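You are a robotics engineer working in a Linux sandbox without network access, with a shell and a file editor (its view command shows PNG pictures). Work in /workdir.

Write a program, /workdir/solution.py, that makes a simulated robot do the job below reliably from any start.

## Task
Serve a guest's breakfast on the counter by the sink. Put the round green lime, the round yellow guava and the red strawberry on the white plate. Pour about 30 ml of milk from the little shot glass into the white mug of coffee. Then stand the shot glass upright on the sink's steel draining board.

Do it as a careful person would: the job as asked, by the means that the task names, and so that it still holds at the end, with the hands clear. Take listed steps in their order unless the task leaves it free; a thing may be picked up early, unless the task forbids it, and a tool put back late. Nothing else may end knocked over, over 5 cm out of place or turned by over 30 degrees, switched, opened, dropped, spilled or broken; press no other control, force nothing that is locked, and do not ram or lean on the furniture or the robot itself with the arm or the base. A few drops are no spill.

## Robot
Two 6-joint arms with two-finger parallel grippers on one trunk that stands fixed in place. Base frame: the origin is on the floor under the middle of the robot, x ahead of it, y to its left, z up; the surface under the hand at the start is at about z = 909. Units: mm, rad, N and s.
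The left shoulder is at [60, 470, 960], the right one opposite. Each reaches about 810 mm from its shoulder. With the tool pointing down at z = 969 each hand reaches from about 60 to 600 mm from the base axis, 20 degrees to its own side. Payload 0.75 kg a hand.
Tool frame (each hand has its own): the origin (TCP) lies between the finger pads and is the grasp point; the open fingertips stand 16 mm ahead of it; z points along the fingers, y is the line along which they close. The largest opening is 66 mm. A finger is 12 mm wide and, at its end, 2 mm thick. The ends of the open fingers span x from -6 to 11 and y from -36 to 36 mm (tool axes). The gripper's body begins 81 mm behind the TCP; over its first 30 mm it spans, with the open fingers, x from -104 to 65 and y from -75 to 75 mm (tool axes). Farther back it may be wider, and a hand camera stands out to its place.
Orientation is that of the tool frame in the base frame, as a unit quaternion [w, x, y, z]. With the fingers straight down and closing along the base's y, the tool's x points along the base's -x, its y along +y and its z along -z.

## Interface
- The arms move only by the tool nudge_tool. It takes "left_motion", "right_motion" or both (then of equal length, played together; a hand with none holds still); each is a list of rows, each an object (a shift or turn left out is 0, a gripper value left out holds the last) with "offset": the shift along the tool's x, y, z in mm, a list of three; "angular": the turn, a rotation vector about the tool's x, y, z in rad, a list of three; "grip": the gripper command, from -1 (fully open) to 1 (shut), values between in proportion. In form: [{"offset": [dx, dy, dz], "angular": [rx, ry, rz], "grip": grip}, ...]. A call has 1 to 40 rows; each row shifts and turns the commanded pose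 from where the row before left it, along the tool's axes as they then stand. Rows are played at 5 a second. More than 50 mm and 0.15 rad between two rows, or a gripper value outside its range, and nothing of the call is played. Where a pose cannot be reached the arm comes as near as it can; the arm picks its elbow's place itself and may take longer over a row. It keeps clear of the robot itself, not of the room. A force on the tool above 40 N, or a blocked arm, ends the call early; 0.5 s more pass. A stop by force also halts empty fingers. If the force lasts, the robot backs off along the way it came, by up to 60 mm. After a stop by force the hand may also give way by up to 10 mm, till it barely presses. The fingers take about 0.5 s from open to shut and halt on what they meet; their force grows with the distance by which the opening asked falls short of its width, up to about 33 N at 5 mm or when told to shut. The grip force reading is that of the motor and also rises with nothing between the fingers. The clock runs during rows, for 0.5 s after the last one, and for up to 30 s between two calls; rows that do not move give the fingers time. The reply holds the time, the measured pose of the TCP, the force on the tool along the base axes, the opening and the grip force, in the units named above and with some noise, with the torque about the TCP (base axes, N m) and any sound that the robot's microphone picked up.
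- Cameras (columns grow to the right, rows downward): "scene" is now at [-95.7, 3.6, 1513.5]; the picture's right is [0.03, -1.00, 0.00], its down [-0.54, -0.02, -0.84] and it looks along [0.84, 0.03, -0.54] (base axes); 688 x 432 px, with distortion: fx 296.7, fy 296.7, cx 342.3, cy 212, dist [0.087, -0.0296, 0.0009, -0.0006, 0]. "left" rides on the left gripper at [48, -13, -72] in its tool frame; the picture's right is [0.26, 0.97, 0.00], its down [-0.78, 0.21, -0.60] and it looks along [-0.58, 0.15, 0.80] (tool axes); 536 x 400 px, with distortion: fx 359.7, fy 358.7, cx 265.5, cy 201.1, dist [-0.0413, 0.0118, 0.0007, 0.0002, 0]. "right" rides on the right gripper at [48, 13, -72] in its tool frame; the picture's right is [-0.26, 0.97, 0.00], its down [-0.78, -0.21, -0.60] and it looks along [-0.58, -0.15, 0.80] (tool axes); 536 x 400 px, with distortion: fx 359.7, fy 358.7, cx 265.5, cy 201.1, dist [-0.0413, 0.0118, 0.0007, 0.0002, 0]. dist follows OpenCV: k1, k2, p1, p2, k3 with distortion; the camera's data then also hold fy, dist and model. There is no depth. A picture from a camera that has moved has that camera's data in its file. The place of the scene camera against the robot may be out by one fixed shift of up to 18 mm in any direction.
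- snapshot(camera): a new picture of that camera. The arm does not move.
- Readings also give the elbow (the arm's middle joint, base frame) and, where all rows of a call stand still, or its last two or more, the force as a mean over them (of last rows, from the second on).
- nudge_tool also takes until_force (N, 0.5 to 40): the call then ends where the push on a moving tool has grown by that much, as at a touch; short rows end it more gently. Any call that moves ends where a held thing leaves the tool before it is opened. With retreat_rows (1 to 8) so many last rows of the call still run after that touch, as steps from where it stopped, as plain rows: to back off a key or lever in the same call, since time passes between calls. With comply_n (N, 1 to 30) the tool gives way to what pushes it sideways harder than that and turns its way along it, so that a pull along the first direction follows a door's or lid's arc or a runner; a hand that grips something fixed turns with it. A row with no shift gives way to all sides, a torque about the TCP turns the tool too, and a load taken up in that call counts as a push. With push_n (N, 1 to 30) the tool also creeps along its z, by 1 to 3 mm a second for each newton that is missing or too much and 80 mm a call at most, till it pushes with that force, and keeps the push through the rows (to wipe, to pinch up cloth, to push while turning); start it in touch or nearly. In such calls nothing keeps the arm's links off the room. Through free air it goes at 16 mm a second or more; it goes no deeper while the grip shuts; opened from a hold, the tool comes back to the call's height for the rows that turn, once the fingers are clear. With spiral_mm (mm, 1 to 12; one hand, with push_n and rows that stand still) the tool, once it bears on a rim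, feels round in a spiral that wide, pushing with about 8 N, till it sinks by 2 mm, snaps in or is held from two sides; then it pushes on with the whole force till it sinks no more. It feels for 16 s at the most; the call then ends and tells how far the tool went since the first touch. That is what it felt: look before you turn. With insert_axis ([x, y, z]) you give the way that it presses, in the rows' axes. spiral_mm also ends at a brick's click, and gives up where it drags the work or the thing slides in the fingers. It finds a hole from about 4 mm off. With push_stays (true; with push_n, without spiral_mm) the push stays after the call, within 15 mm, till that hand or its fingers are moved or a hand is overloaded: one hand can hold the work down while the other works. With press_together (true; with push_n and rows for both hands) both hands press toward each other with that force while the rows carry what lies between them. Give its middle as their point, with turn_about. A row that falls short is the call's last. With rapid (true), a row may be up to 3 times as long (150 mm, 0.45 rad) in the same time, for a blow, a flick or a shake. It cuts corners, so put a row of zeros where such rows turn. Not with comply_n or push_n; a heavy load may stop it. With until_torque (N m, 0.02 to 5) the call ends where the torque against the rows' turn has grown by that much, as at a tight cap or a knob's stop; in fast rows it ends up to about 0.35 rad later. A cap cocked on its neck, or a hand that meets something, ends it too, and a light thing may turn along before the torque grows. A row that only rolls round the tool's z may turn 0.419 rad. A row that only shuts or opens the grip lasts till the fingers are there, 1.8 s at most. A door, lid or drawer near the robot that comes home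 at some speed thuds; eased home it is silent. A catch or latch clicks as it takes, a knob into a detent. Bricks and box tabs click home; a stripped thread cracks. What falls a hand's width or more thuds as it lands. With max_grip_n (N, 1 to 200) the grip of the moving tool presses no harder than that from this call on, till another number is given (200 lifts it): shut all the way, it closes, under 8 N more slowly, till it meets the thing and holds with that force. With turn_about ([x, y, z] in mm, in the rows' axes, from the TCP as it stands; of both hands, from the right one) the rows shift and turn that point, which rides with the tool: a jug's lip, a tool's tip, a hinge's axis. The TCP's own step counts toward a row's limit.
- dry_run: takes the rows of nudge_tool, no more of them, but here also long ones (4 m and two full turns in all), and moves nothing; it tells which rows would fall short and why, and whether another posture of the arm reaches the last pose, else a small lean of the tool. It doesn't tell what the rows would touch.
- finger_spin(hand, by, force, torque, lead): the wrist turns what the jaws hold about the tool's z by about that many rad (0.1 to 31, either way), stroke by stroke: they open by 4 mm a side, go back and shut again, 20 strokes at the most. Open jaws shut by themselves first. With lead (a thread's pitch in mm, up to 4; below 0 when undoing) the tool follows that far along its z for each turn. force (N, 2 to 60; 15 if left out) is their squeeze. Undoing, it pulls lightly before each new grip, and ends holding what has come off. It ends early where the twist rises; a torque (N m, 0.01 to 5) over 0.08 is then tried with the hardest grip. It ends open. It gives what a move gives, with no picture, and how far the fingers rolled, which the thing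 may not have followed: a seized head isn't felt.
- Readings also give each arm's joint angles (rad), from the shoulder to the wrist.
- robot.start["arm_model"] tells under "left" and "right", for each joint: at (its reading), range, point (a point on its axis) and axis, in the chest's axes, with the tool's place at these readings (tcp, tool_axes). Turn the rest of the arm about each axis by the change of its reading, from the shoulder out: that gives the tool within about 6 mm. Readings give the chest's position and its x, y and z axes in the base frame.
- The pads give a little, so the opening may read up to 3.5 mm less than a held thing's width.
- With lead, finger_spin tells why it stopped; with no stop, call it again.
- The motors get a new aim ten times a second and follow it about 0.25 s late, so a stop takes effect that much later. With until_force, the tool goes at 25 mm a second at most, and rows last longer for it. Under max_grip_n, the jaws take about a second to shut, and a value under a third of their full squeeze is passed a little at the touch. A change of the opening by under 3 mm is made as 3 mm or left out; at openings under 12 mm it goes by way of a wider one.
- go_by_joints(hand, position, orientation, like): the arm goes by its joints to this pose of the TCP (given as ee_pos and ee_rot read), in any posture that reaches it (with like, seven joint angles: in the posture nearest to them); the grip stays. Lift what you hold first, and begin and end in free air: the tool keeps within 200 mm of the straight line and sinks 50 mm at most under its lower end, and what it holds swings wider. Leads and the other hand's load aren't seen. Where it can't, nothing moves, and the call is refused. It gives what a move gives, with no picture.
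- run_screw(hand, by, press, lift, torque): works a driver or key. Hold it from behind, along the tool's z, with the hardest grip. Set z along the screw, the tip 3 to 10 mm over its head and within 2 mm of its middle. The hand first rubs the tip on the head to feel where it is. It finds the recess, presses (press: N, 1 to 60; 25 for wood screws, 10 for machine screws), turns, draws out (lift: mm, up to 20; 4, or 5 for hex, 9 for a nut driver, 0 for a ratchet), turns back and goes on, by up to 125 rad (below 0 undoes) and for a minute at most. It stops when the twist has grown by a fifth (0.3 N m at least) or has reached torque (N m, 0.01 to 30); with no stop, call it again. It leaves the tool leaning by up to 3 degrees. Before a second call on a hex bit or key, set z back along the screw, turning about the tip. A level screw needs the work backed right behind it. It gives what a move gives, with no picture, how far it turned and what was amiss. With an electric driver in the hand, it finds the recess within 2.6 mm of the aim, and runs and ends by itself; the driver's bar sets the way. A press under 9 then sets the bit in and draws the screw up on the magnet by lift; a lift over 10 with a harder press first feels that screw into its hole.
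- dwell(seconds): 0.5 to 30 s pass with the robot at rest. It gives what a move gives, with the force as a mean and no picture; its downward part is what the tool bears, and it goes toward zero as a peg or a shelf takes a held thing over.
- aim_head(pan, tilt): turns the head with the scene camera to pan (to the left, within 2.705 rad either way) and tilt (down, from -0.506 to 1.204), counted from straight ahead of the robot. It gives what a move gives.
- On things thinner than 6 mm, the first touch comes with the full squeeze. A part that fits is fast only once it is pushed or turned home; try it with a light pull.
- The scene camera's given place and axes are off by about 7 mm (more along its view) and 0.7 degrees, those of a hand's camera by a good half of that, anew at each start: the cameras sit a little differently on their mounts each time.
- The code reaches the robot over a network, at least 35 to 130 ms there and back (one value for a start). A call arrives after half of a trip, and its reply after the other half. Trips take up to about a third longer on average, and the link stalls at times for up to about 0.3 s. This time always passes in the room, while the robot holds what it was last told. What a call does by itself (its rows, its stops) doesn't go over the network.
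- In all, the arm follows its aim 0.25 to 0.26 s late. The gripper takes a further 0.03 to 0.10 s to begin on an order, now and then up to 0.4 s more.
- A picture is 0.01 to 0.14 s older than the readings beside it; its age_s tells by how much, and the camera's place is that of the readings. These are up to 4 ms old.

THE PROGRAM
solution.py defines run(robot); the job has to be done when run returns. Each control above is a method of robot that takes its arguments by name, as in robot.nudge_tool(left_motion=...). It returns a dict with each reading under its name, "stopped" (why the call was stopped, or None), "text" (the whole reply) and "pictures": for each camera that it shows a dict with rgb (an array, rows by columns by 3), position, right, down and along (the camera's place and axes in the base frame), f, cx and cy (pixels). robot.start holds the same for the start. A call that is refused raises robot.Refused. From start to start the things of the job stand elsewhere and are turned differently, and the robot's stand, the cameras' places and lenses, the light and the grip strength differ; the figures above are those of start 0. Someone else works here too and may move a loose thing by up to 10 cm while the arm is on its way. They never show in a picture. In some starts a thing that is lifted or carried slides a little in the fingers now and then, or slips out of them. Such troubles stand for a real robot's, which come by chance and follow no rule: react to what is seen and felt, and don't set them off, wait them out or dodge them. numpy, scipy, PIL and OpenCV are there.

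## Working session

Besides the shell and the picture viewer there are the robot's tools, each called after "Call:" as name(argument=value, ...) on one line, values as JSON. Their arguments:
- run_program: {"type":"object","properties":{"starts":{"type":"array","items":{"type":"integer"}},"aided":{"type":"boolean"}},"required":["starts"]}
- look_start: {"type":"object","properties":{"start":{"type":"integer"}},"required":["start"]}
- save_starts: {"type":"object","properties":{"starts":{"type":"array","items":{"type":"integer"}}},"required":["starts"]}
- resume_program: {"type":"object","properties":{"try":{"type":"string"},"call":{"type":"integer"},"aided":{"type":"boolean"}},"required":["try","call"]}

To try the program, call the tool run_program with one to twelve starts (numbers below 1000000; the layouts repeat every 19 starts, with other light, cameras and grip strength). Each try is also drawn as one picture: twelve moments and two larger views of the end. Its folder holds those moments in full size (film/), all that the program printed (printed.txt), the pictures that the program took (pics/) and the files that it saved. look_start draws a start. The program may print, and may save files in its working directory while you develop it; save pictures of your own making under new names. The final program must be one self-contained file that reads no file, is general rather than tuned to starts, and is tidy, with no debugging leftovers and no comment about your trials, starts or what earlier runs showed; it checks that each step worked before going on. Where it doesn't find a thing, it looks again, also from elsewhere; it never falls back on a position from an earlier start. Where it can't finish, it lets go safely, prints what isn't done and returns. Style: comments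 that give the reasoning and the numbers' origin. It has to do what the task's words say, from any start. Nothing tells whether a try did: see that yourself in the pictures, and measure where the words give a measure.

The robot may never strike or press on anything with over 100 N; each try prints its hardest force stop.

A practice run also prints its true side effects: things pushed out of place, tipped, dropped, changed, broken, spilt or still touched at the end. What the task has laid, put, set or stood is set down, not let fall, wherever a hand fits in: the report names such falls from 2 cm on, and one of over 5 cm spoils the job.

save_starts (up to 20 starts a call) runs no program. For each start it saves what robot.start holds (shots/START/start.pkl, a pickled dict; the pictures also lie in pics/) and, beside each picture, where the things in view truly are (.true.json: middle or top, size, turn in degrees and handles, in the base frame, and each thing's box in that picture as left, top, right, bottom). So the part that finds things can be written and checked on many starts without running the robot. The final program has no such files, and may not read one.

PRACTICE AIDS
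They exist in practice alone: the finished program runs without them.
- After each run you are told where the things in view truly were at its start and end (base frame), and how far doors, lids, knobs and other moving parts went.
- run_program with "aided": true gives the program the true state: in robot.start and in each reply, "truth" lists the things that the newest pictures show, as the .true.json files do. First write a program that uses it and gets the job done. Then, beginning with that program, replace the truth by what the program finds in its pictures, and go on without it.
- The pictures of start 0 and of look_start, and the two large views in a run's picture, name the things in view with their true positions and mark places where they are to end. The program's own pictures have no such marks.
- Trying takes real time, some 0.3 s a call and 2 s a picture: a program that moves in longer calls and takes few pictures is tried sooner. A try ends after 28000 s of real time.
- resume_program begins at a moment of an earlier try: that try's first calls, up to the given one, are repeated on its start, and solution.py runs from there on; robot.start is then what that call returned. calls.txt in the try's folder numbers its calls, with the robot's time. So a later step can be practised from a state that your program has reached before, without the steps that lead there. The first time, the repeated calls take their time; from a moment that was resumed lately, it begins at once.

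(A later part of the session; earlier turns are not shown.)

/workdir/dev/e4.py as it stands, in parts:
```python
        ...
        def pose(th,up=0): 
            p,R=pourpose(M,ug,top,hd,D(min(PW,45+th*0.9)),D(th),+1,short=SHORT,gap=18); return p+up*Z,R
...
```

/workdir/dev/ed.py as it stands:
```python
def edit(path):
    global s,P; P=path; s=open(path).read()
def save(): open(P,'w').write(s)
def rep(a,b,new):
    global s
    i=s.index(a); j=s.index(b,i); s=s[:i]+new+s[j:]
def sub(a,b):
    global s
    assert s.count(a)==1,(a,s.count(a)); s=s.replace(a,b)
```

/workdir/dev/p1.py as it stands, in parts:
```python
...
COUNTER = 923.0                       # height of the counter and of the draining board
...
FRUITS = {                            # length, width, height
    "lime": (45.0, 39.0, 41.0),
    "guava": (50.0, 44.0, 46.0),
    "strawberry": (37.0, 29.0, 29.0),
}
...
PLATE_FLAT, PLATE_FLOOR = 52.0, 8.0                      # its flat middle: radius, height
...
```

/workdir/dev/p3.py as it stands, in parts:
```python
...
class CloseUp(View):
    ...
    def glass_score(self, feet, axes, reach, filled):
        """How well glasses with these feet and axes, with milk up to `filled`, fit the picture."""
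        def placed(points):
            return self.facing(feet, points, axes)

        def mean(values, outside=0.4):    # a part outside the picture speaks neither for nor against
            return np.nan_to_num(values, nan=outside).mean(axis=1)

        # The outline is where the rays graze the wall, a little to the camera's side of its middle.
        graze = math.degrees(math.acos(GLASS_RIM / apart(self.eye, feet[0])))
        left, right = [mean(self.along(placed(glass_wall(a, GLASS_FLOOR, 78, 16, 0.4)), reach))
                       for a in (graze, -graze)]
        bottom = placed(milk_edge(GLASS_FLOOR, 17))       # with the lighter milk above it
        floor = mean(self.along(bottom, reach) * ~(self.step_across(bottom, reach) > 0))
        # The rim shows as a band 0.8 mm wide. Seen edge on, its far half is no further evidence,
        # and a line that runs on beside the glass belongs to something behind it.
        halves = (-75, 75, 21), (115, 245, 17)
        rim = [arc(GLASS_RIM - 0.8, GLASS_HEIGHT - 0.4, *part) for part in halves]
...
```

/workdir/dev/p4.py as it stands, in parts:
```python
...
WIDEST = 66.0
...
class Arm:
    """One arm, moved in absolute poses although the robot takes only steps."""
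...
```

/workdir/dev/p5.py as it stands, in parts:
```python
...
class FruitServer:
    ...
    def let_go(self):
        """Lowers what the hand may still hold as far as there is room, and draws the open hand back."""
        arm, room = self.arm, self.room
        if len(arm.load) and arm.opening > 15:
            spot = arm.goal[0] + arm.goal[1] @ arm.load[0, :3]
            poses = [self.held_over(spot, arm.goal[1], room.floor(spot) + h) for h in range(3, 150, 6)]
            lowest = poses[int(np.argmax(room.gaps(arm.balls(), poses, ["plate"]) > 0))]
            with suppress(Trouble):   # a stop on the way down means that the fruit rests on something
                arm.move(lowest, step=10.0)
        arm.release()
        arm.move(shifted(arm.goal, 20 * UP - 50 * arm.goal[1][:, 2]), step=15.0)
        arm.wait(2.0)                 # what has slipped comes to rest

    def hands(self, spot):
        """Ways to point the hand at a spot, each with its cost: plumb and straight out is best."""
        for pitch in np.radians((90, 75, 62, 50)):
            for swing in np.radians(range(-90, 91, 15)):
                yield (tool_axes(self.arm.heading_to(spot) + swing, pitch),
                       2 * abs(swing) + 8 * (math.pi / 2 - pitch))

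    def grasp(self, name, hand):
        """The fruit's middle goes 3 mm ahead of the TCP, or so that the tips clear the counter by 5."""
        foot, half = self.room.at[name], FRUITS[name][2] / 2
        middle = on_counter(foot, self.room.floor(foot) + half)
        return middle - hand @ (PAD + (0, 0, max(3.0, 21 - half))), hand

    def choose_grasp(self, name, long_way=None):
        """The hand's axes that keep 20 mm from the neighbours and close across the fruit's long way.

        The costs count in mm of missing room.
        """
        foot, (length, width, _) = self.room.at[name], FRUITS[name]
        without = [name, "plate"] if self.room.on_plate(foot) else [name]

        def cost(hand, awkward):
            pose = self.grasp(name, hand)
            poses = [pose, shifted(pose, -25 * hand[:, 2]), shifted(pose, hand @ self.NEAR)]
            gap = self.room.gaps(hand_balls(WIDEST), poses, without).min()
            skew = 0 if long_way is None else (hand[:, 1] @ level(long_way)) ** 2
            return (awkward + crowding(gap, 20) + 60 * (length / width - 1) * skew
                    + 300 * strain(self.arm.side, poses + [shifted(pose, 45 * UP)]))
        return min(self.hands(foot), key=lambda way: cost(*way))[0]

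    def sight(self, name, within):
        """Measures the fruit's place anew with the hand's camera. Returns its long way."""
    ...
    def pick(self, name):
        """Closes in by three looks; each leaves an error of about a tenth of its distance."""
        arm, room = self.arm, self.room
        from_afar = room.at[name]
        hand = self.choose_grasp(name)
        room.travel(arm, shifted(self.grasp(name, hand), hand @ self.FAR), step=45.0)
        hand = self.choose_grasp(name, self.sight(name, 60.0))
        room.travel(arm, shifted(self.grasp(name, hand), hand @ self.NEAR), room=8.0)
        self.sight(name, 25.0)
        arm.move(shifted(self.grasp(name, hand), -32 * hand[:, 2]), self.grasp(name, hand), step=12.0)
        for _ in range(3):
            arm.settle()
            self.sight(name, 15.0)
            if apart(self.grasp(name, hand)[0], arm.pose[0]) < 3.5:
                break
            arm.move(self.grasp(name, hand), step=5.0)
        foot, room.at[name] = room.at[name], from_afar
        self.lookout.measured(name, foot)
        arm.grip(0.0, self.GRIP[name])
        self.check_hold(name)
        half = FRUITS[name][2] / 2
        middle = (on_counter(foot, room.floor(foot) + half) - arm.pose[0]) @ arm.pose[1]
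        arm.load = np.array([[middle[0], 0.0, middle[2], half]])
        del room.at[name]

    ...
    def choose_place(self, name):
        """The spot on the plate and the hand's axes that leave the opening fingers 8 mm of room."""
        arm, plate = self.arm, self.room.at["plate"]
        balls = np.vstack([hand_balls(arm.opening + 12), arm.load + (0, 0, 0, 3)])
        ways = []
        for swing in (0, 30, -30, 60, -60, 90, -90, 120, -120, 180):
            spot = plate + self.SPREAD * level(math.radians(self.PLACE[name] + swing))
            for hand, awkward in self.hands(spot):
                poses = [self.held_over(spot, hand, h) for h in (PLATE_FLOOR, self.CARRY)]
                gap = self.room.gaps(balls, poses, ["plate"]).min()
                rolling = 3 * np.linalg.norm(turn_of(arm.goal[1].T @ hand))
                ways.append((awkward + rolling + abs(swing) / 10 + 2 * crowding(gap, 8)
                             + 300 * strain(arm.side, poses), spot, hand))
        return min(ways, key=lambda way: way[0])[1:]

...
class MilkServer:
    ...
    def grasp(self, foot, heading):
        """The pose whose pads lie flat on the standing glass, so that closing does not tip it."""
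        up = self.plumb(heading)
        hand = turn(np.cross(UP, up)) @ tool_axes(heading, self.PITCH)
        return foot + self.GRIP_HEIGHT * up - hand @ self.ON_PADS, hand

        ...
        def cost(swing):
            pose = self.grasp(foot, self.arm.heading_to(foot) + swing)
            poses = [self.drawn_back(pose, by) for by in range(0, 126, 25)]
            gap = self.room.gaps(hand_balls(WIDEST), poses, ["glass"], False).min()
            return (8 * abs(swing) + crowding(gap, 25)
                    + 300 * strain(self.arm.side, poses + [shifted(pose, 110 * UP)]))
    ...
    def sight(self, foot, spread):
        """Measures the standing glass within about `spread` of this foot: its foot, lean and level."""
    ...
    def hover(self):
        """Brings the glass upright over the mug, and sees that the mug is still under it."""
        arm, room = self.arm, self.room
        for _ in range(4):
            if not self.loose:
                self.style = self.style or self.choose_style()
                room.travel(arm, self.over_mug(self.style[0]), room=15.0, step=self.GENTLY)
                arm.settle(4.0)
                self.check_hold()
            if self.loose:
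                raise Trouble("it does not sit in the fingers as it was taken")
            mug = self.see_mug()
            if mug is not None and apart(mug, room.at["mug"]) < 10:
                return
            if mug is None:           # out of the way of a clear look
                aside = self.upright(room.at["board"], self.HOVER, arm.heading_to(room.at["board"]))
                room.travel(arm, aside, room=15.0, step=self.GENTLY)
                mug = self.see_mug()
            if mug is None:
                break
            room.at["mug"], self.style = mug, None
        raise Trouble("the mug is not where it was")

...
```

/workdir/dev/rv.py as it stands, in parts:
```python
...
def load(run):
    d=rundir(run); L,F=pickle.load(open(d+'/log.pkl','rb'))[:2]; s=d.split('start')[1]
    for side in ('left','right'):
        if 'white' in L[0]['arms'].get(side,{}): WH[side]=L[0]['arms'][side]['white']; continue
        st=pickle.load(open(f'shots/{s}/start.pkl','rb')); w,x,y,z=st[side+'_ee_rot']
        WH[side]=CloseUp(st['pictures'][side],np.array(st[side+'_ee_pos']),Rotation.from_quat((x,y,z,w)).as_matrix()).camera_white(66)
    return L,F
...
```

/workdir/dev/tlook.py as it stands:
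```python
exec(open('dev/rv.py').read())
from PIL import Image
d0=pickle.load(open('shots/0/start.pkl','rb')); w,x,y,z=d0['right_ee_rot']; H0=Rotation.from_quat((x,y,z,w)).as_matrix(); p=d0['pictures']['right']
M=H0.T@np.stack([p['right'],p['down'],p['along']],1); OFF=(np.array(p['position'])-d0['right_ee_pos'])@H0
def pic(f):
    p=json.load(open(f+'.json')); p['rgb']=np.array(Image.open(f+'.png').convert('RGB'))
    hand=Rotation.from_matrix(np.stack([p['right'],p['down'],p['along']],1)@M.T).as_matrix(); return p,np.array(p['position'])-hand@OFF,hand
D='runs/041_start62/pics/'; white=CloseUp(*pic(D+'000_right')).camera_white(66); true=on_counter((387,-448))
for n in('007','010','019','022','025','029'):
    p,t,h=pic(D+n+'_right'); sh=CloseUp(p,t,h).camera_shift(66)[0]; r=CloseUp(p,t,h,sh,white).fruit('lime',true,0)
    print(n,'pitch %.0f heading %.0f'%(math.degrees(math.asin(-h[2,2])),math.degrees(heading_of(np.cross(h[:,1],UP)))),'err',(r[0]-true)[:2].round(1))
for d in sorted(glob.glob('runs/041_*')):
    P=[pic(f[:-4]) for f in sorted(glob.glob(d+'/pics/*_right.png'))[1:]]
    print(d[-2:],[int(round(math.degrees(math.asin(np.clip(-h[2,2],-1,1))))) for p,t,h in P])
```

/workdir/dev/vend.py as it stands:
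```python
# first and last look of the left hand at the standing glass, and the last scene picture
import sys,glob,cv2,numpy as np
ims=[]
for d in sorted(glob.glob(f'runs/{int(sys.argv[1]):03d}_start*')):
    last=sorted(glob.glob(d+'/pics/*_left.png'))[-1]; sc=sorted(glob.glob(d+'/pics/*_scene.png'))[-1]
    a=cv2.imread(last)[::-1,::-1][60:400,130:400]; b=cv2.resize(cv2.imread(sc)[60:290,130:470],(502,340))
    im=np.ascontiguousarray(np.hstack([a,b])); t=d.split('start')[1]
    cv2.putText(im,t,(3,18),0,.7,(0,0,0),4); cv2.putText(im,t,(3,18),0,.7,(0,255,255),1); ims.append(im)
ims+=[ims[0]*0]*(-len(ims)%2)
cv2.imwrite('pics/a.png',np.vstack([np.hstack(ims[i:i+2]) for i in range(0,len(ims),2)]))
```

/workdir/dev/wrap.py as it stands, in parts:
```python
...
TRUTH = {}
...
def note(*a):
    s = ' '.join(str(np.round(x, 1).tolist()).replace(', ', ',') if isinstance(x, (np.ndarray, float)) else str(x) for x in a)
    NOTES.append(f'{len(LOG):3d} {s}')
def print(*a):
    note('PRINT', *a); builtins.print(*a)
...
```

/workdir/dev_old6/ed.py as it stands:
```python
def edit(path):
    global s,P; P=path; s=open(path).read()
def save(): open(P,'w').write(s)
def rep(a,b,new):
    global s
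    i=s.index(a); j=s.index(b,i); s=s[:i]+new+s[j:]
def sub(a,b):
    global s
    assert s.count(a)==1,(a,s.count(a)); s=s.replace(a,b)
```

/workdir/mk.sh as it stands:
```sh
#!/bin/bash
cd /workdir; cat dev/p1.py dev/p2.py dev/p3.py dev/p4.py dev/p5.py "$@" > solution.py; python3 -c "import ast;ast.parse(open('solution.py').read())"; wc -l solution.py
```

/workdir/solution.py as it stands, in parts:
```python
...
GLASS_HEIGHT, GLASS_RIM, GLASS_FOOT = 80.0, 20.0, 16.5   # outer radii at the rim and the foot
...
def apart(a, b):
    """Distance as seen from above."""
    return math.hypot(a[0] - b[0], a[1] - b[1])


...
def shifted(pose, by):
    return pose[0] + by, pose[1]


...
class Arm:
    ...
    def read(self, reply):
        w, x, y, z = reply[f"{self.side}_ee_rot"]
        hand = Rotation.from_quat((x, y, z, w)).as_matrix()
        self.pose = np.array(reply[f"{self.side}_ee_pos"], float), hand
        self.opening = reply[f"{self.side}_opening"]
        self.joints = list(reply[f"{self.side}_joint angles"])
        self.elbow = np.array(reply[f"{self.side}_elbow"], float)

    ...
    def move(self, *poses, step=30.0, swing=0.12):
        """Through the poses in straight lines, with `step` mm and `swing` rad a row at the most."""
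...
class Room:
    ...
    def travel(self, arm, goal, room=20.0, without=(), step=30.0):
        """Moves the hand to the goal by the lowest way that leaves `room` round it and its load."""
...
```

```bash
cd /workdir && cp -r dev dev_old7 && cat > /tmp/e.py <<'EOF'
exec(open('dev/ed.py').read())
edit('dev/p5.py')
sub('''    def hands(self, spot):
        """Ways to point the hand at a spot, each with its cost: plumb and straight out is best."""
        for pitch in np.radians((90, 75, 62, 50)):
''','''    def hands(self, spot, pitches):
        """Ways to point the hand at a spot, each with its cost: plumb and straight out is best."""
        for pitch in np.radians(pitches):
''')
sub('''        return min(self.hands(foot), key=lambda way: cost(*way))[0]
''','''        # From a flatter hand, the camera would look too much along the counter to judge distances.
        return min(self.hands(foot, (90, 75, 62)), key=lambda way: cost(*way))[0]
''')
sub("in self.hands(spot):","in self.hands(spot, (90, 75, 62, 50)):")
sub('"""Closes in by three looks; each','"""Closes in by three looks or more; each')
rep("        hand = self.choose_grasp(name, self.sight(name, 60.0))","        arm.move(shifted(self.grasp(name, hand), -32",'''        long_way = self.sight(name, 70.0)
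        if apart(room.at[name], from_afar) < 45:      # not moved: either camera may be that far off
            room.at[name] = (room.at[name] + from_afar) / 2
        hand = self.choose_grasp(name, long_way)
        for _ in range(3):
            aimed_at = room.at[name]
            room.travel(arm, shifted(self.grasp(name, hand), hand @ self.NEAR), room=8.0)
            self.sight(name, 45.0)
            if apart(room.at[name], aimed_at) < 15:   # farther aside, a finger may hide a part of it
                break
''')
sub("self.sight(name, 15.0)","self.sight(name, 22.0)")
sub('''        arm, room = self.arm, self.room
        for _ in range(4):
            if not self.loose:''','''        arm, room = self.arm, self.room
        stayed = False
        for _ in range(4):
            if not self.loose:''')
sub('''            if mug is not None and apart(mug, room.at["mug"]) < 10:
                return
''','''            # A mug that a look from aside has just found in its place can only be hidden by the hand.
            if stayed if mug is None else apart(mug, room.at["mug"]) < 10:
                return
''')
sub('''            room.at["mug"], self.style = mug, None
''','''            stayed = apart(mug, room.at["mug"]) < 10
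            room.at["mug"], self.style = mug, None
''')
save()
EOF
python3 /tmp/e.py && ./mk.sh && awk 'length>106' solution.py; python3 dev/tsim.py 1 0; cp solution.py sol_042.py; grep -n -i -E "start [0-9]|trial|debug|dbg|truth|pickle|open\(|TODO|earlier|runs?/" solution.py
```

```text
1715 solution.py
```

```bash
cd /workdir && cat > /tmp/e.py <<'EOF'
exec(open('dev/ed.py').read())
edit('dev/p3.py')
sub("math.acos(GLASS_RIM / apart(self.eye, feet[0]))","math.acos(GLASS_RIM / max(apart(self.eye, feet[0]), 2 * GLASS_RIM))")
save()
EOF
python3 /tmp/e.py && ./mk.sh && awk 'length>106' solution.py; cp solution.py sol_042.py; sed -n '/def pick(self, name)/,/del room.at/p' solution.py
```

```text
1715 solution.py
    def pick(self, name):
        """Closes in by three looks or more; each leaves an error of about a tenth of its distance."""
        arm, room = self.arm, self.room
        from_afar = room.at[name]
        hand = self.choose_grasp(name)
        room.travel(arm, shifted(self.grasp(name, hand), hand @ self.FAR), step=45.0)
        long_way = self.sight(name, 70.0)
        if apart(room.at[name], from_afar) < 45:      # not moved: either camera may be that far off
            room.at[name] = (room.at[name] + from_afar) / 2
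        hand = self.choose_grasp(name, long_way)
        for _ in range(3):
            aimed_at = room.at[name]
            room.travel(arm, shifted(self.grasp(name, hand), hand @ self.NEAR), room=8.0)
            self.sight(name, 45.0)
            if apart(room.at[name], aimed_at) < 15:   # farther aside, a finger may hide a part of it
                break
        arm.move(shifted(self.grasp(name, hand), -32 * hand[:, 2]), self.grasp(name, hand), step=12.0)
        for _ in range(3):
            arm.settle()
            self.sight(name, 22.0)
            if apart(self.grasp(name, hand)[0], arm.pose[0]) < 3.5:
                break
            arm.move(self.grasp(name, hand), step=5.0)
        foot, room.at[name] = room.at[name], from_afar
        self.lookout.measured(name, foot)
        arm.grip(0.0, self.GRIP[name])
        self.check_hold(name)
        half = FRUITS[name][2] / 2
        middle = (on_counter(foot, room.floor(foot) + half) - arm.pose[0]) @ arm.pose[1]
        arm.load = np.array([[middle[0], 0.0, middle[2], half]])
        del room.at[name]
```

Call:
run_program(starts=[70,71,72,73,74,75,76,77,78,81])

```text
start 70: the program ran to its end; ended at 148 s after 118 calls; force stops 0; side effects: none; picture: runs/042_start70/film.png
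truly, at the start (base frame, mm): strawberry middle [488.0, -359.0, 937.0], turned 100.0 degrees; side plate top [540.0, -100.0, 931.0], turned -90.0 degrees; guava middle [575.0, -273.0, 946.0], turned 10.0 degrees; lime middle [467.0, -245.0, 944.0], turned -129.0 degrees; shot glass middle [578.0, 185.0, 963.0], turned -71.0 degrees; coffee mug middle [543.0, 81.0, 967.0], turned -156.0 degrees; draining board top [610.0, 335.0, 923.0], turned -90.0 degrees; sponge middle [550.0, -590.0, 939.0]; large plate dial middle [672.0, -365.0, 974.0], turned to 0.0 degrees (shut 0.0, open 240.0); hot plate plug middle [680.0, -546.0, 940.0], turned 104.0 degrees
truly, at the end (base frame, mm): strawberry middle [511.0, -105.0, 947.0], turned 40.0 degrees; side plate top [540.0, -101.0, 931.0], turned -90.0 degrees; guava middle [547.0, -130.0, 954.0], turned 24.0 degrees; lime middle [538.0, -78.0, 952.0], turned -110.0 degrees; shot glass middle [620.0, 330.0, 963.0], turned -42.0 degrees; coffee mug middle [543.0, 81.0, 967.0], turned -156.0 degrees; draining board top [610.0, 335.0, 923.0], turned -90.0 degrees; sponge middle [550.0, -590.0, 939.0]; large plate dial middle [672.0, -365.0, 974.0], turned to 0.0 degrees (shut 0.0, open 240.0); hot plate plug middle [680.0, -546.0, 940.0], turned 104.0 degrees
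truly, parts that move: large plate dial turns from 0 (shut) to 240 (open) degrees: 0 at the start, 0 to 0 on the way, 0 at the end; small plate dial turns from 0 (shut) to 240 (open) degrees: 0 at the start, 0 to 0 on the way, 0 at the end; coffee maker lid turns from 0 (shut) to 88 (open) degrees: -0 at the start, -0 to -0 on the way, -0 at the end; tap spout turns from -60 (shut) to 45 (open) degrees: 0 at the start, 0 to 0 on the way, 0 at the end
Breakfast is served, with 32 ml of milk in the coffee.

start 71: the program ran to its end; ended at 177 s after 136 calls; force stops 0; side effects: none; picture: runs/042_start71/film.png
truly, at the start (base frame, mm): strawberry middle [562.0, -436.0, 937.0], turned 62.0 degrees; side plate top [519.0, -96.0, 931.0], turned -98.0 degrees; guava middle [526.0, -243.0, 946.0], turned 4.0 degrees; lime middle [574.0, -354.0, 944.0], turned -142.0 degrees; shot glass middle [614.0, 179.0, 963.0], turned -126.0 degrees; coffee mug middle [491.0, 98.0, 967.0], turned -110.0 degrees; draining board top [610.0, 335.0, 923.0], turned -90.0 degrees; sponge middle [550.0, -590.0, 939.0]; large plate dial middle [672.0, -365.0, 974.0], turned to 0.0 degrees (shut 0.0, open 240.0); hot plate plug middle [680.0, -546.0, 940.0], turned 104.0 degrees
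truly, at the end (base frame, mm): strawberry middle [494.0, -109.0, 945.0], turned 70.0 degrees; side plate top [518.0, -94.0, 931.0], turned -98.0 degrees; guava middle [553.0, -97.0, 954.0], turned 14.0 degrees; lime middle [517.0, -48.0, 952.0], turned -111.0 degrees; shot glass middle [607.0, 332.0, 963.0], turned -114.0 degrees; coffee mug middle [491.0, 98.0, 967.0], turned -110.0 degrees; draining board top [610.0, 335.0, 923.0], turned -90.0 degrees; sponge middle [550.0, -590.0, 939.0]; large plate dial middle [672.0, -365.0, 974.0], turned to 0.0 degrees (shut 0.0, open 240.0); hot plate plug middle [680.0, -546.0, 940.0], turned 104.0 degrees
truly, parts that move: large plate dial turns from 0 (shut) to 240 (open) degrees: 0 at the start, 0 to 0 on the way, 0 at the end; small plate dial turns from 0 (shut) to 240 (open) degrees: 0 at the start, 0 to 0 on the way, 0 at the end; coffee maker lid turns from 0 (shut) to 88 (open) degrees: -0 at the start, -0 to -0 on the way, -0 at the end; tap spout turns from -60 (shut) to 45 (open) degrees: 0 at the start, 0 to 0 on the way, 0 at the end; cold tap turns from 0 (shut) to 120 (open) degrees: 0 at the start, 0 to 0 on the way, 0 at the end
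Looking for the strawberry again: the fingers are 46 mm apart.
Breakfast is served, with 32 ml of milk in the coffee.

start 72: the program ran to its end; ended at 151 s after 109 calls; force stops 0; side effects: none; picture: runs/042_start72/film.png
truly, at the start (base frame, mm): strawberry middle [361.0, -433.0, 937.0], turned 66.0 degrees; side plate top [357.0, -66.0, 931.0], turned -90.0 degrees; guava middle [465.0, -454.0, 946.0], turned -105.0 degrees; lime middle [360.0, -304.0, 944.0], turned 85.0 degrees; shot glass middle [349.0, 73.0, 963.0], turned 159.0 degrees; coffee mug middle [435.0, 110.0, 967.0], turned -96.0 degrees; draining board top [460.0, 285.0, 923.0], turned -90.0 degrees; side plate middle [357.0, -66.0, 935.0], turned -90.0 degrees; small plate dial middle [522.0, -205.0, 974.0], turned to 0.0 degrees (shut 0.0, open 240.0); lid middle [555.0, 197.0, 1158.0], turned -115.0 degrees; water bottle middle [555.0, 197.0, 1043.0], turned -115.0 degrees; large plate dial middle [522.0, -415.0, 974.0], turned to 0.0 degrees (shut 0.0, open 240.0); lid middle [562.0, 122.0, 1158.0], turned -85.0 degrees; tap spout middle [737.0, 546.0, 1097.0], turned to 0.0 degrees (shut -60.0, open 45.0)
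truly, at the end (base frame, mm): strawberry middle [318.0, -71.0, 946.0], turned 17.0 degrees; side plate top [353.0, -71.0, 931.0], turned -88.0 degrees; guava middle [350.0, -105.0, 954.0], turned -63.0 degrees; lime middle [353.0, -36.0, 952.0], turned 70.0 degrees; shot glass middle [456.0, 289.0, 963.0], turned 169.0 degrees; coffee mug middle [435.0, 110.0, 967.0], turned -96.0 degrees; draining board top [460.0, 285.0, 923.0], turned -90.0 degrees; large plate dial middle [522.0, -415.0, 974.0], turned to 0.0 degrees (shut 0.0, open 240.0); sponge middle [400.0, -640.0, 939.0]; hot plate plug middle [530.0, -597.0, 940.0], turned 104.0 degrees; lid middle [555.0, 197.0, 1158.0], turned -115.0 degrees; small plate dial middle [522.0, -205.0, 974.0], turned to 0.0 degrees (shut 0.0, open 240.0); water bottle middle [555.0, 197.0, 1043.0], turned -115.0 degrees; hot plate middle [640.0, -300.0, 957.0], turned -90.0 degrees; lid middle [562.0, 122.0, 1158.0], turned -85.0 degrees
truly, parts that move: small plate dial turns from 0 (shut) to 240 (open) degrees: 0 at the start, 0 to 0 on the way, 0 at the end; large plate dial turns from 0 (shut) to 240 (open) degrees: 0 at the start, 0 to 0 on the way, 0 at the end; tap spout turns from -60 (shut) to 45 (open) degrees: 0 at the start, 0 to 0 on the way, 0 at the end; coffee maker lid turns from 0 (shut) to 88 (open) degrees: -0 at the start, -0 to -0 on the way, -0 at the end
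Breakfast is served, with 31 ml of milk in the coffee.

start 73: the program ran to its end; ended at 146 s after 111 calls; force stops 0; side effects: none; picture: runs/042_start73/film.png
truly, at the start (base frame, mm): strawberry middle [469.0, -417.0, 937.0], turned 171.0 degrees; side plate top [540.0, -100.0, 931.0], turned -90.0 degrees; guava middle [593.0, -329.0, 946.0], turned 62.0 degrees; lime middle [519.0, -269.0, 944.0], turned 145.0 degrees; shot glass middle [588.0, 200.0, 963.0], turned 83.0 degrees; coffee mug middle [524.0, 91.0, 967.0], turned 69.0 degrees; draining board top [610.0, 335.0, 923.0], turned -90.0 degrees; sponge middle [550.0, -590.0, 939.0]; large plate dial middle [672.0, -365.0, 974.0], turned to 0.0 degrees (shut 0.0, open 240.0); hot plate plug middle [680.0, -546.0, 940.0], turned 104.0 degrees
truly, at the end (base frame, mm): strawberry middle [506.0, -91.0, 945.0], turned -126.0 degrees; side plate top [536.0, -97.0, 931.0], turned -93.0 degrees; guava middle [557.0, -101.0, 954.0], turned 68.0 degrees; lime middle [540.0, -46.0, 952.0], turned -144.0 degrees; shot glass middle [614.0, 342.0, 963.0], turned 118.0 degrees; coffee mug middle [524.0, 91.0, 967.0], turned 68.0 degrees; draining board top [610.0, 335.0, 923.0], turned -90.0 degrees; sponge middle [550.0, -590.0, 939.0]; large plate dial middle [672.0, -365.0, 974.0], turned to 0.0 degrees (shut 0.0, open 240.0)
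truly, parts that move: large plate dial turns from 0 (shut) to 240 (open) degrees: 0 at the start, 0 to 0 on the way, 0 at the end; small plate dial turns from 0 (shut) to 240 (open) degrees: 0 at the start, 0 to 0 on the way, 0 at the end; coffee maker lid turns from 0 (shut) to 88 (open) degrees: -0 at the start, -0 to -0 on the way, -0 at the end; tap spout turns from -60 (shut) to 45 (open) degrees: 0 at the start, 0 to 0 on the way, 0 at the end; cold tap turns from 0 (shut) to 120 (open) degrees: 0 at the start, 0 to 0 on the way, 0 at the end
Breakfast is served, with 31 ml of milk in the coffee.

start 74: the program ran to its end; ended at 145 s after 119 calls; force stops 0; side effects: none; picture: runs/042_start74/film.png
truly, at the start (base frame, mm): strawberry middle [556.0, -436.0, 937.0], turned -57.0 degrees; side plate top [531.0, -60.0, 931.0], turned 180.0 degrees; guava middle [568.0, -276.0, 946.0], turned 44.0 degrees; lime middle [490.0, -340.0, 944.0], turned 161.0 degrees; shot glass middle [500.0, 100.0, 963.0], turned -8.0 degrees; coffee mug middle [554.0, 215.0, 967.0], turned 92.0 degrees; draining board top [610.0, 335.0, 923.0], turned -90.0 degrees; sponge middle [550.0, -590.0, 939.0]; large plate dial middle [672.0, -365.0, 974.0], turned to 0.0 degrees (shut 0.0, open 240.0); hot plate plug middle [680.0, -546.0, 940.0], turned 104.0 degrees
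truly, at the end (base frame, mm): strawberry middle [510.0, -78.0, 945.0], turned -3.0 degrees; side plate top [531.0, -60.0, 931.0], turned 179.0 degrees; guava middle [552.0, -84.0, 954.0], turned 59.0 degrees; lime middle [515.0, -28.0, 952.0], turned -112.0 degrees; shot glass middle [617.0, 337.0, 963.0], turned -17.0 degrees; coffee mug middle [554.0, 215.0, 967.0], turned 92.0 degrees; draining board top [610.0, 335.0, 923.0], turned -90.0 degrees; sponge middle [550.0, -590.0, 939.0]; large plate dial middle [672.0, -365.0, 974.0], turned to 0.0 degrees (shut 0.0, open 240.0); hot plate plug middle [680.0, -546.0, 940.0], turned 104.0 degrees
truly, parts that move: large plate dial turns from 0 (shut) to 240 (open) degrees: 0 at the start, 0 to 0 on the way, 0 at the end; small plate dial turns from 0 (shut) to 240 (open) degrees: 0 at the start, 0 to 0 on the way, 0 at the end; coffee maker lid turns from 0 (shut) to 88 (open) degrees: -0 at the start, -0 to -0 on the way, -0 at the end; tap spout turns from -60 (shut) to 45 (open) degrees: 0 at the start, 0 to 0 on the way, 0 at the end
Breakfast is served, with 32 ml of milk in the coffee.

start 75: the program ran to its end; ended at 131 s after 96 calls; force stops 0; side effects: none; picture: runs/042_start75/film.png
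truly, at the start (base frame, mm): strawberry middle [284.0, -464.0, 937.0], turned 43.0 degrees; side plate top [327.0, -210.0, 931.0], turned 94.0 degrees; guava middle [408.0, -479.0, 946.0], turned -121.0 degrees; lime middle [305.0, -405.0, 944.0], turned -88.0 degrees; shot glass middle [353.0, 93.0, 963.0], turned 146.0 degrees; coffee mug middle [382.0, -28.0, 967.0], turned -153.0 degrees; draining board top [410.0, 235.0, 923.0], turned -90.0 degrees; side plate middle [327.0, -210.0, 935.0], turned 94.0 degrees; small plate dial middle [472.0, -255.0, 974.0], turned to 0.0 degrees (shut 0.0, open 240.0); large plate dial middle [472.0, -465.0, 974.0], turned to 0.0 degrees (shut 0.0, open 240.0); lid middle [505.0, 147.0, 1158.0], turned -115.0 degrees; tap spout middle [687.0, 496.0, 1097.0], turned to 0.0 degrees (shut -60.0, open 45.0); water bottle middle [505.0, 147.0, 1043.0], turned -115.0 degrees; hot plate middle [590.0, -350.0, 957.0], turned -90.0 degrees; sink stopper middle [550.0, 765.0, 937.0], turned -90.0 degrees
truly, at the end (base frame, mm): strawberry middle [301.0, -218.0, 945.0], turned 58.0 degrees; side plate top [327.0, -210.0, 931.0], turned 94.0 degrees; guava middle [351.0, -215.0, 954.0], turned -157.0 degrees; lime middle [323.0, -171.0, 952.0], turned -99.0 degrees; shot glass middle [410.0, 236.0, 963.0], turned 164.0 degrees; coffee mug middle [382.0, -28.0, 967.0], turned -153.0 degrees; draining board top [410.0, 235.0, 923.0], turned -90.0 degrees; large plate dial middle [472.0, -465.0, 974.0], turned to 0.0 degrees (shut 0.0, open 240.0); sponge middle [350.0, -690.0, 939.0]; hot plate plug middle [480.0, -647.0, 940.0], turned 104.0 degrees; small plate dial middle [472.0, -255.0, 974.0], turned to 0.0 degrees (shut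 0.0, open 240.0); side plate middle [327.0, -210.0, 935.0], turned 94.0 degrees; hot plate middle [590.0, -350.0, 957.0], turned -90.0 degrees; lid middle [505.0, 147.0, 1158.0], turned -115.0 degrees; tap spout middle [687.0, 496.0, 1097.0], turned to 0.0 degrees (shut -60.0, open 45.0); water bottle middle [505.0, 147.0, 1043.0], turned -115.0 degrees
truly, parts that move: small plate dial turns from 0 (shut) to 240 (open) degrees: 0 at the start, 0 to 0 on the way, 0 at the end; large plate dial turns from 0 (shut) to 240 (open) degrees: 0 at the start, 0 to 0 on the way, 0 at the end; tap spout turns from -60 (shut) to 45 (open) degrees: 0 at the start, 0 to 0 on the way, 0 at the end
Breakfast is served, with 29 ml of milk in the coffee.

start 76: the program ran to its end; ended at 129 s after 100 calls; force stops 0; side effects: none; picture: runs/042_start76/film.png
truly, at the start (base frame, mm): strawberry middle [334.0, -424.0, 937.0], turned -126.0 degrees; side plate top [390.0, -150.0, 931.0], turned -90.0 degrees; guava middle [405.0, -453.0, 946.0], turned -74.0 degrees; lime middle [399.0, -297.0, 944.0], turned 75.0 degrees; shot glass middle [426.0, 158.0, 963.0], turned 91.0 degrees; coffee mug middle [468.0, 18.0, 967.0], turned -170.0 degrees; draining board top [460.0, 285.0, 923.0], turned -90.0 degrees; side plate middle [390.0, -150.0, 935.0], turned -90.0 degrees; small plate dial middle [522.0, -205.0, 974.0], turned to 0.0 degrees (shut 0.0, open 240.0); lid middle [555.0, 197.0, 1158.0], turned -115.0 degrees; water bottle middle [555.0, 197.0, 1043.0], turned -115.0 degrees; large plate dial middle [522.0, -415.0, 974.0], turned to 0.0 degrees (shut 0.0, open 240.0); lid middle [562.0, 122.0, 1158.0], turned -85.0 degrees; tap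 spout middle [737.0, 546.0, 1097.0], turned to 0.0 degrees (shut -60.0, open 45.0)
truly, at the end (base frame, mm): strawberry middle [360.0, -162.0, 945.0], turned 179.0 degrees; side plate top [390.0, -150.0, 931.0], turned -90.0 degrees; guava middle [418.0, -161.0, 954.0], turned -65.0 degrees; lime middle [389.0, -113.0, 952.0], turned 81.0 degrees; shot glass middle [462.0, 286.0, 963.0], turned 107.0 degrees; coffee mug middle [468.0, 18.0, 967.0], turned -170.0 degrees; draining board top [460.0, 285.0, 923.0], turned -90.0 degrees; large plate dial middle [522.0, -415.0, 974.0], turned to 0.0 degrees (shut 0.0, open 240.0); sponge middle [400.0, -640.0, 939.0]; hot plate plug middle [530.0, -597.0, 940.0], turned 104.0 degrees; lid middle [555.0, 197.0, 1158.0], turned -115.0 degrees; small plate dial middle [522.0, -205.0, 974.0], turned to 0.0 degrees (shut 0.0, open 240.0); water bottle middle [555.0, 197.0, 1043.0], turned -115.0 degrees; side plate middle [390.0, -150.0, 935.0], turned -90.0 degrees; hot plate middle [640.0, -300.0, 957.0], turned -90.0 degrees; lid middle [562.0, 122.0, 1158.0], turned -85.0 degrees
truly, parts that move: small plate dial turns from 0 (shut) to 240 (open) degrees: 0 at the start, 0 to 0 on the way, 0 at the end; large plate dial turns from 0 (shut) to 240 (open) degrees: 0 at the start, 0 to 0 on the way, 0 at the end; tap spout turns from -60 (shut) to 45 (open) degrees: 0 at the start, 0 to 0 on the way, 0 at the end; coffee maker lid turns from 0 (shut) to 88 (open) degrees: -0 at the start, -0 to -0 on the way, -0 at the end
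Breakfast is served, with 28 ml of milk in the coffee.

start 77: the program ran to its end; ended at 155 s after 115 calls; force stops 0; side effects: none; picture: runs/042_start77/film.png
truly, at the start (base frame, mm): strawberry middle [291.0, -517.0, 937.0], turned -151.0 degrees; side plate top [340.0, -150.0, 931.0], turned -90.0 degrees; guava middle [395.0, -362.0, 946.0], turned -22.0 degrees; lime middle [307.0, -292.0, 944.0], turned 113.0 degrees; shot glass middle [405.0, 150.0, 963.0], turned -86.0 degrees; coffee mug middle [386.0, 38.0, 967.0], turned 29.0 degrees; draining board top [410.0, 285.0, 923.0], turned -90.0 degrees; side plate middle [340.0, -150.0, 935.0], turned -90.0 degrees; small plate dial middle [472.0, -205.0, 974.0], turned to 0.0 degrees (shut 0.0, open 240.0); lid middle [505.0, 197.0, 1158.0], turned -115.0 degrees; water bottle middle [505.0, 197.0, 1043.0], turned -115.0 degrees; large plate dial middle [472.0, -415.0, 974.0], turned to 0.0 degrees (shut 0.0, open 240.0); tap spout middle [687.0, 546.0, 1097.0], turned to 0.0 degrees (shut -60.0, open 45.0); lid middle [512.0, 122.0, 1158.0], turned -85.0 degrees; hot plate middle [590.0, -300.0, 957.0], turned -90.0 degrees; water bottle middle [512.0, 122.0, 1043.0], turned -85.0 degrees
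truly, at the end (base frame, mm): strawberry middle [314.0, -168.0, 945.0], turned -164.0 degrees; side plate top [340.0, -150.0, 931.0], turned -90.0 degrees; guava middle [369.0, -164.0, 954.0], turned -56.0 degrees; lime middle [342.0, -111.0, 952.0], turned 115.0 degrees; shot glass middle [408.0, 290.0, 963.0], turned -69.0 degrees; coffee mug middle [386.0, 38.0, 967.0], turned 29.0 degrees; draining board top [410.0, 285.0, 923.0], turned -90.0 degrees; large plate dial middle [472.0, -415.0, 974.0], turned to 0.0 degrees (shut 0.0, open 240.0); sponge middle [350.0, -640.0, 939.0]; hot plate plug middle [480.0, -597.0, 940.0], turned 104.0 degrees; lid middle [505.0, 197.0, 1158.0], turned -115.0 degrees; small plate dial middle [472.0, -205.0, 974.0], turned to 0.0 degrees (shut 0.0, open 240.0); water bottle middle [505.0, 197.0, 1043.0], turned -115.0 degrees; side plate middle [340.0, -150.0, 935.0], turned -90.0 degrees; hot plate middle [590.0, -300.0, 957.0], turned -90.0 degrees; tap spout middle [687.0, 546.0, 1097.0], turned to 0.0 degrees (shut -60.0, open 45.0)
truly, parts that move: small plate dial turns from 0 (shut) to 240 (open) degrees: 0 at the start, 0 to 0 on the way, 0 at the end; large plate dial turns from 0 (shut) to 240 (open) degrees: 0 at the start, 0 to 0 on the way, 0 at the end; tap spout turns from -60 (shut) to 45 (open) degrees: 0 at the start, 0 to 0 on the way, 0 at the end; coffee maker lid turns from 0 (shut) to 88 (open) degrees: -0 at the start, -0 to -0 on the way, -0 at the end
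Breakfast is served, with 31 ml of milk in the coffee.

start 78: the program ran to its end; ended at 144 s after 113 calls; force stops 0; side effects: none; picture: runs/042_start78/film.png
truly, at the start (base frame, mm): strawberry middle [358.0, -430.0, 937.0], turned 17.0 degrees; side plate top [390.0, -150.0, 931.0], turned -90.0 degrees; guava middle [452.0, -381.0, 946.0], turned 106.0 degrees; lime middle [336.0, -358.0, 944.0], turned -40.0 degrees; shot glass middle [320.0, 84.0, 963.0], turned 0.0 degrees; coffee mug middle [443.0, 50.0, 967.0], turned 104.0 degrees; draining board top [460.0, 285.0, 923.0], turned -90.0 degrees; side plate middle [390.0, -150.0, 935.0], turned -90.0 degrees; small plate dial middle [522.0, -205.0, 974.0], turned to 0.0 degrees (shut 0.0, open 240.0); large plate dial middle [522.0, -415.0, 974.0], turned to 0.0 degrees (shut 0.0, open 240.0); lid middle [555.0, 197.0, 1158.0], turned -115.0 degrees; water bottle middle [555.0, 197.0, 1043.0], turned -115.0 degrees; lid middle [562.0, 122.0, 1158.0], turned -85.0 degrees; hot plate middle [640.0, -300.0, 957.0], turned -90.0 degrees; tap spout middle [737.0, 546.0, 1097.0], turned to 0.0 degrees (shut -60.0, open 45.0); sponge middle [400.0, -640.0, 939.0]
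truly, at the end (base frame, mm): strawberry middle [373.0, -169.0, 945.0], turned 46.0 degrees; side plate top [390.0, -150.0, 931.0], turned -90.0 degrees; guava middle [413.0, -164.0, 954.0], turned 74.0 degrees; lime middle [384.0, -117.0, 952.0], turned -31.0 degrees; shot glass middle [458.0, 287.0, 963.0], turned 32.0 degrees; coffee mug middle [443.0, 50.0, 967.0], turned 104.0 degrees; draining board top [460.0, 285.0, 923.0], turned -90.0 degrees; large plate dial middle [522.0, -415.0, 974.0], turned to 0.0 degrees (shut 0.0, open 240.0); sponge middle [400.0, -640.0, 939.0]; hot plate plug middle [530.0, -597.0, 940.0], turned 104.0 degrees; lid middle [555.0, 197.0, 1158.0], turned -115.0 degrees; small plate dial middle [522.0, -205.0, 974.0], turned to 0.0 degrees (shut 0.0, open 240.0); water bottle middle [555.0, 197.0, 1043.0], turned -115.0 degrees; side plate middle [390.0, -150.0, 935.0], turned -90.0 degrees; lid middle [562.0, 122.0, 1158.0], turned -85.0 degrees; hot plate middle [640.0, -300.0, 957.0], turned -90.0 degrees
truly, parts that move: small plate dial turns from 0 (shut) to 240 (open) degrees: 0 at the start, 0 to 0 on the way, 0 at the end; large plate dial turns from 0 (shut) to 240 (open) degrees: 0 at the start, 0 to 0 on the way, 0 at the end; tap spout turns from -60 (shut) to 45 (open) degrees: 0 at the start, 0 to 0 on the way, 0 at the end; coffee maker lid turns from 0 (shut) to 88 (open) degrees: -0 at the start, -0 to -0 on the way, -0 at the end
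Breakfast is served, with 31 ml of milk in the coffee.

start 81: the program ran to its end; ended at 135 s after 100 calls; force stops 0; side effects: none; picture: runs/042_start81/film.png
truly, at the start (base frame, mm): strawberry middle [302.0, -498.0, 937.0], turned -27.0 degrees; side plate top [340.0, -200.0, 931.0], turned -90.0 degrees; guava middle [365.0, -381.0, 946.0], turned -19.0 degrees; lime middle [387.0, -448.0, 944.0], turned 89.0 degrees; shot glass middle [361.0, 84.0, 963.0], turned -113.0 degrees; coffee mug middle [379.0, -19.0, 967.0], turned -23.0 degrees; draining board top [410.0, 235.0, 923.0], turned -90.0 degrees; side plate middle [340.0, -200.0, 935.0], turned -90.0 degrees; small plate dial middle [472.0, -255.0, 974.0], turned to 0.0 degrees (shut 0.0, open 240.0); large plate dial middle [472.0, -465.0, 974.0], turned to 0.0 degrees (shut 0.0, open 240.0); lid middle [505.0, 147.0, 1158.0], turned -115.0 degrees; tap spout middle [687.0, 496.0, 1097.0], turned to 0.0 degrees (shut -60.0, open 45.0); water bottle middle [505.0, 147.0, 1043.0], turned -115.0 degrees; hot plate middle [590.0, -350.0, 957.0], turned -90.0 degrees; sink stopper middle [550.0, 765.0, 937.0], turned -90.0 degrees
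truly, at the end (base frame, mm): strawberry middle [318.0, -214.0, 945.0], turned 24.0 degrees; side plate top [340.0, -200.0, 931.0], turned -90.0 degrees; guava middle [375.0, -210.0, 954.0], turned 48.0 degrees; lime middle [363.0, -152.0, 952.0], turned 114.0 degrees; shot glass middle [410.0, 239.0, 963.0], turned -95.0 degrees; coffee mug middle [379.0, -19.0, 967.0], turned -23.0 degrees; draining board top [410.0, 235.0, 923.0], turned -90.0 degrees; large plate dial middle [472.0, -465.0, 974.0], turned to 0.0 degrees (shut 0.0, open 240.0); sponge middle [350.0, -690.0, 939.0]; hot plate plug middle [480.0, -647.0, 940.0], turned 104.0 degrees; small plate dial middle [472.0, -255.0, 974.0], turned to 0.0 degrees (shut 0.0, open 240.0); side plate middle [340.0, -200.0, 935.0], turned -90.0 degrees; hot plate middle [590.0, -350.0, 957.0], turned -90.0 degrees; lid middle [505.0, 147.0, 1158.0], turned -115.0 degrees; tap spout middle [687.0, 496.0, 1097.0], turned to 0.0 degrees (shut -60.0, open 45.0); water bottle middle [505.0, 147.0, 1043.0], turned -115.0 degrees
truly, parts that move: small plate dial turns from 0 (shut) to 240 (open) degrees: 0 at the start, 0 to 0 on the way, 0 at the end; large plate dial turns from 0 (shut) to 240 (open) degrees: 0 at the start, 0 to 0 on the way, 0 at the end; tap spout turns from -60 (shut) to 45 (open) degrees: 0 at the start, 0 to 0 on the way, 0 at the end
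Breakfast is served, with 29 ml of milk in the coffee.
```

```bash
cd /workdir && python3 dev/vend.py 42 && python3 -c "
import cv2; im=cv2.imread('pics/a.png'); cv2.imwrite('pics/b.png',cv2.resize(im,None,fx=.7,fy=.7,interpolation=cv2.INTER_AREA))" && cat > dev/tlook2.py <<'EOF'
exec(open('dev/tlook.py').read().split("D='runs")[0])
for d in sorted(glob.glob(f'runs/{int(sys.argv[1]):03d}_*')):
    fs=sorted(glob.glob(d+'/pics/*_right.png'))[1:]; P=[pic(f[:-4]) for f in fs]
    print(d[-2:],' '.join('%s:%d'%(f[-13:-10].lstrip('0'),round(math.degrees(math.asin(np.clip(-h[2,2],-1,1))))) for f,(p,t,h) in zip(fs,P)))
EOF
python3 dev/tlook2.py 42
```

```text
70 6:90 8:90 16:90 22:51 32:63 34:63 42:63 48:51 58:90 60:90 68:90 75:63
71 6:75 8:75 16:75 22:50 32:75 34:75 42:76 48:51 58:75 60:76 63:75 74:76 76:76 82:75 88:62
72 8:90 11:90 13:90 19:75 29:75 31:75 34:75 40:89 50:90 52:90 55:90 61:51
73 6:75 9:75 11:75 17:51 27:62 29:62 32:62 35:62 41:51 51:90 53:90 56:90 64:90 70:62
74 6:90 9:90 17:89 23:50 39:62 41:62 44:62 50:51 66:75 68:75 76:76 82:50
75 7:90 9:90 12:90 18:90 28:75 30:75 33:75 39:90 49:90 51:90 54:90 60:75
76 8:90 10:90 13:90 19:90 29:90 31:90 34:90 36:90 42:90 52:90 54:90 57:90 59:90 65:75
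77 8:90 11:90 13:90 19:90 29:90 31:90 34:90 40:90 46:89 62:90 64:90 67:90 73:75
78 7:90 10:90 12:90 18:90 28:75 30:75 37:75 40:75 46:89 57:90 59:90 62:90 64:90 70:63
81 7:63 10:62 13:62 15:62 22:89 32:90 34:90 37:90 43:89 53:90 55:90 58:90 64:90
```

View /workdir/pics/b.png

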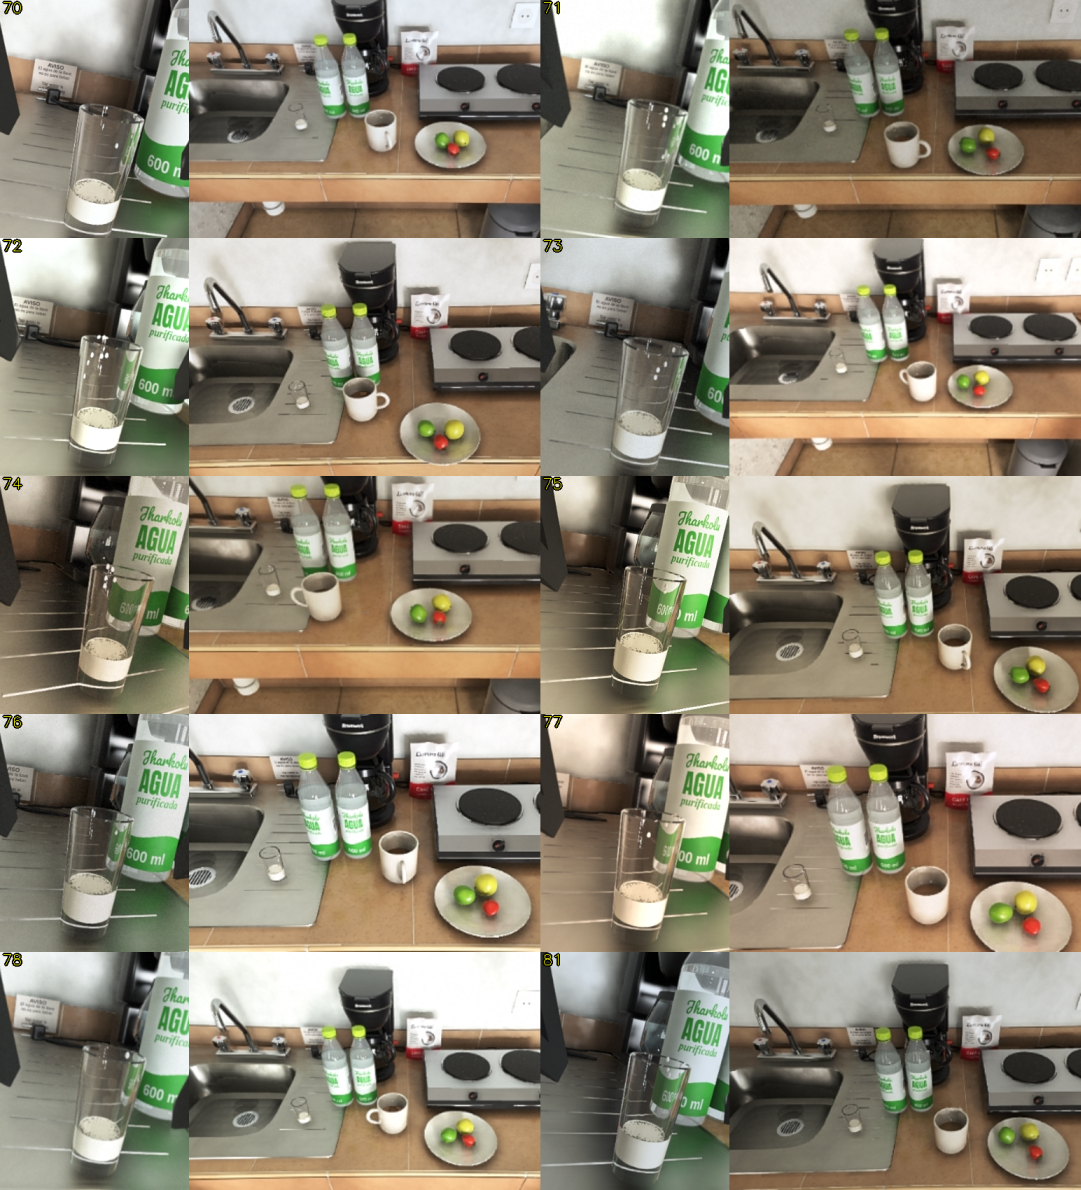

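```bash
cd /workdir && cat > dev/x_fruit.py <<'EOF'

# ===== fruit only, with a look at the moment of release and after it =====
MilkServer.serve = lambda s: None
_release = Arm.release
def _rel(s, opening=WIDEST):
    if s.side == 'right' and len(s.load) and opening < WIDEST:
        s.robot.snapshot(camera='right'); mid = s.pose[0] + s.pose[1] @ s.load[0, :3]
        n = min(FRUITS, key=lambda k: np.linalg.norm(TRUTH[k] - mid))
        note('REL', n, 'pitch %.0f' % math.degrees(math.asin(min(1, -s.pose[1][2, 2]))), 'air read %.0f' % (mid[2] - COUNTER - PLATE_FLOOR - FRUITS[n][2] / 2),
             'true %.0f' % (TRUTH[n][2] - COUNTER - PLATE_FLOOR - FRUITS[n][2] / 2), 'read-true', (mid - TRUTH[n]).round(), 'load', s.load[0], 'plate', TRUTH['plate'][:2])
    _release(s, opening)
Arm.release = _rel
EOF
./mk.sh dev/wrap.py dev/x_fruit.py
```

```text
1805 solution.py
```

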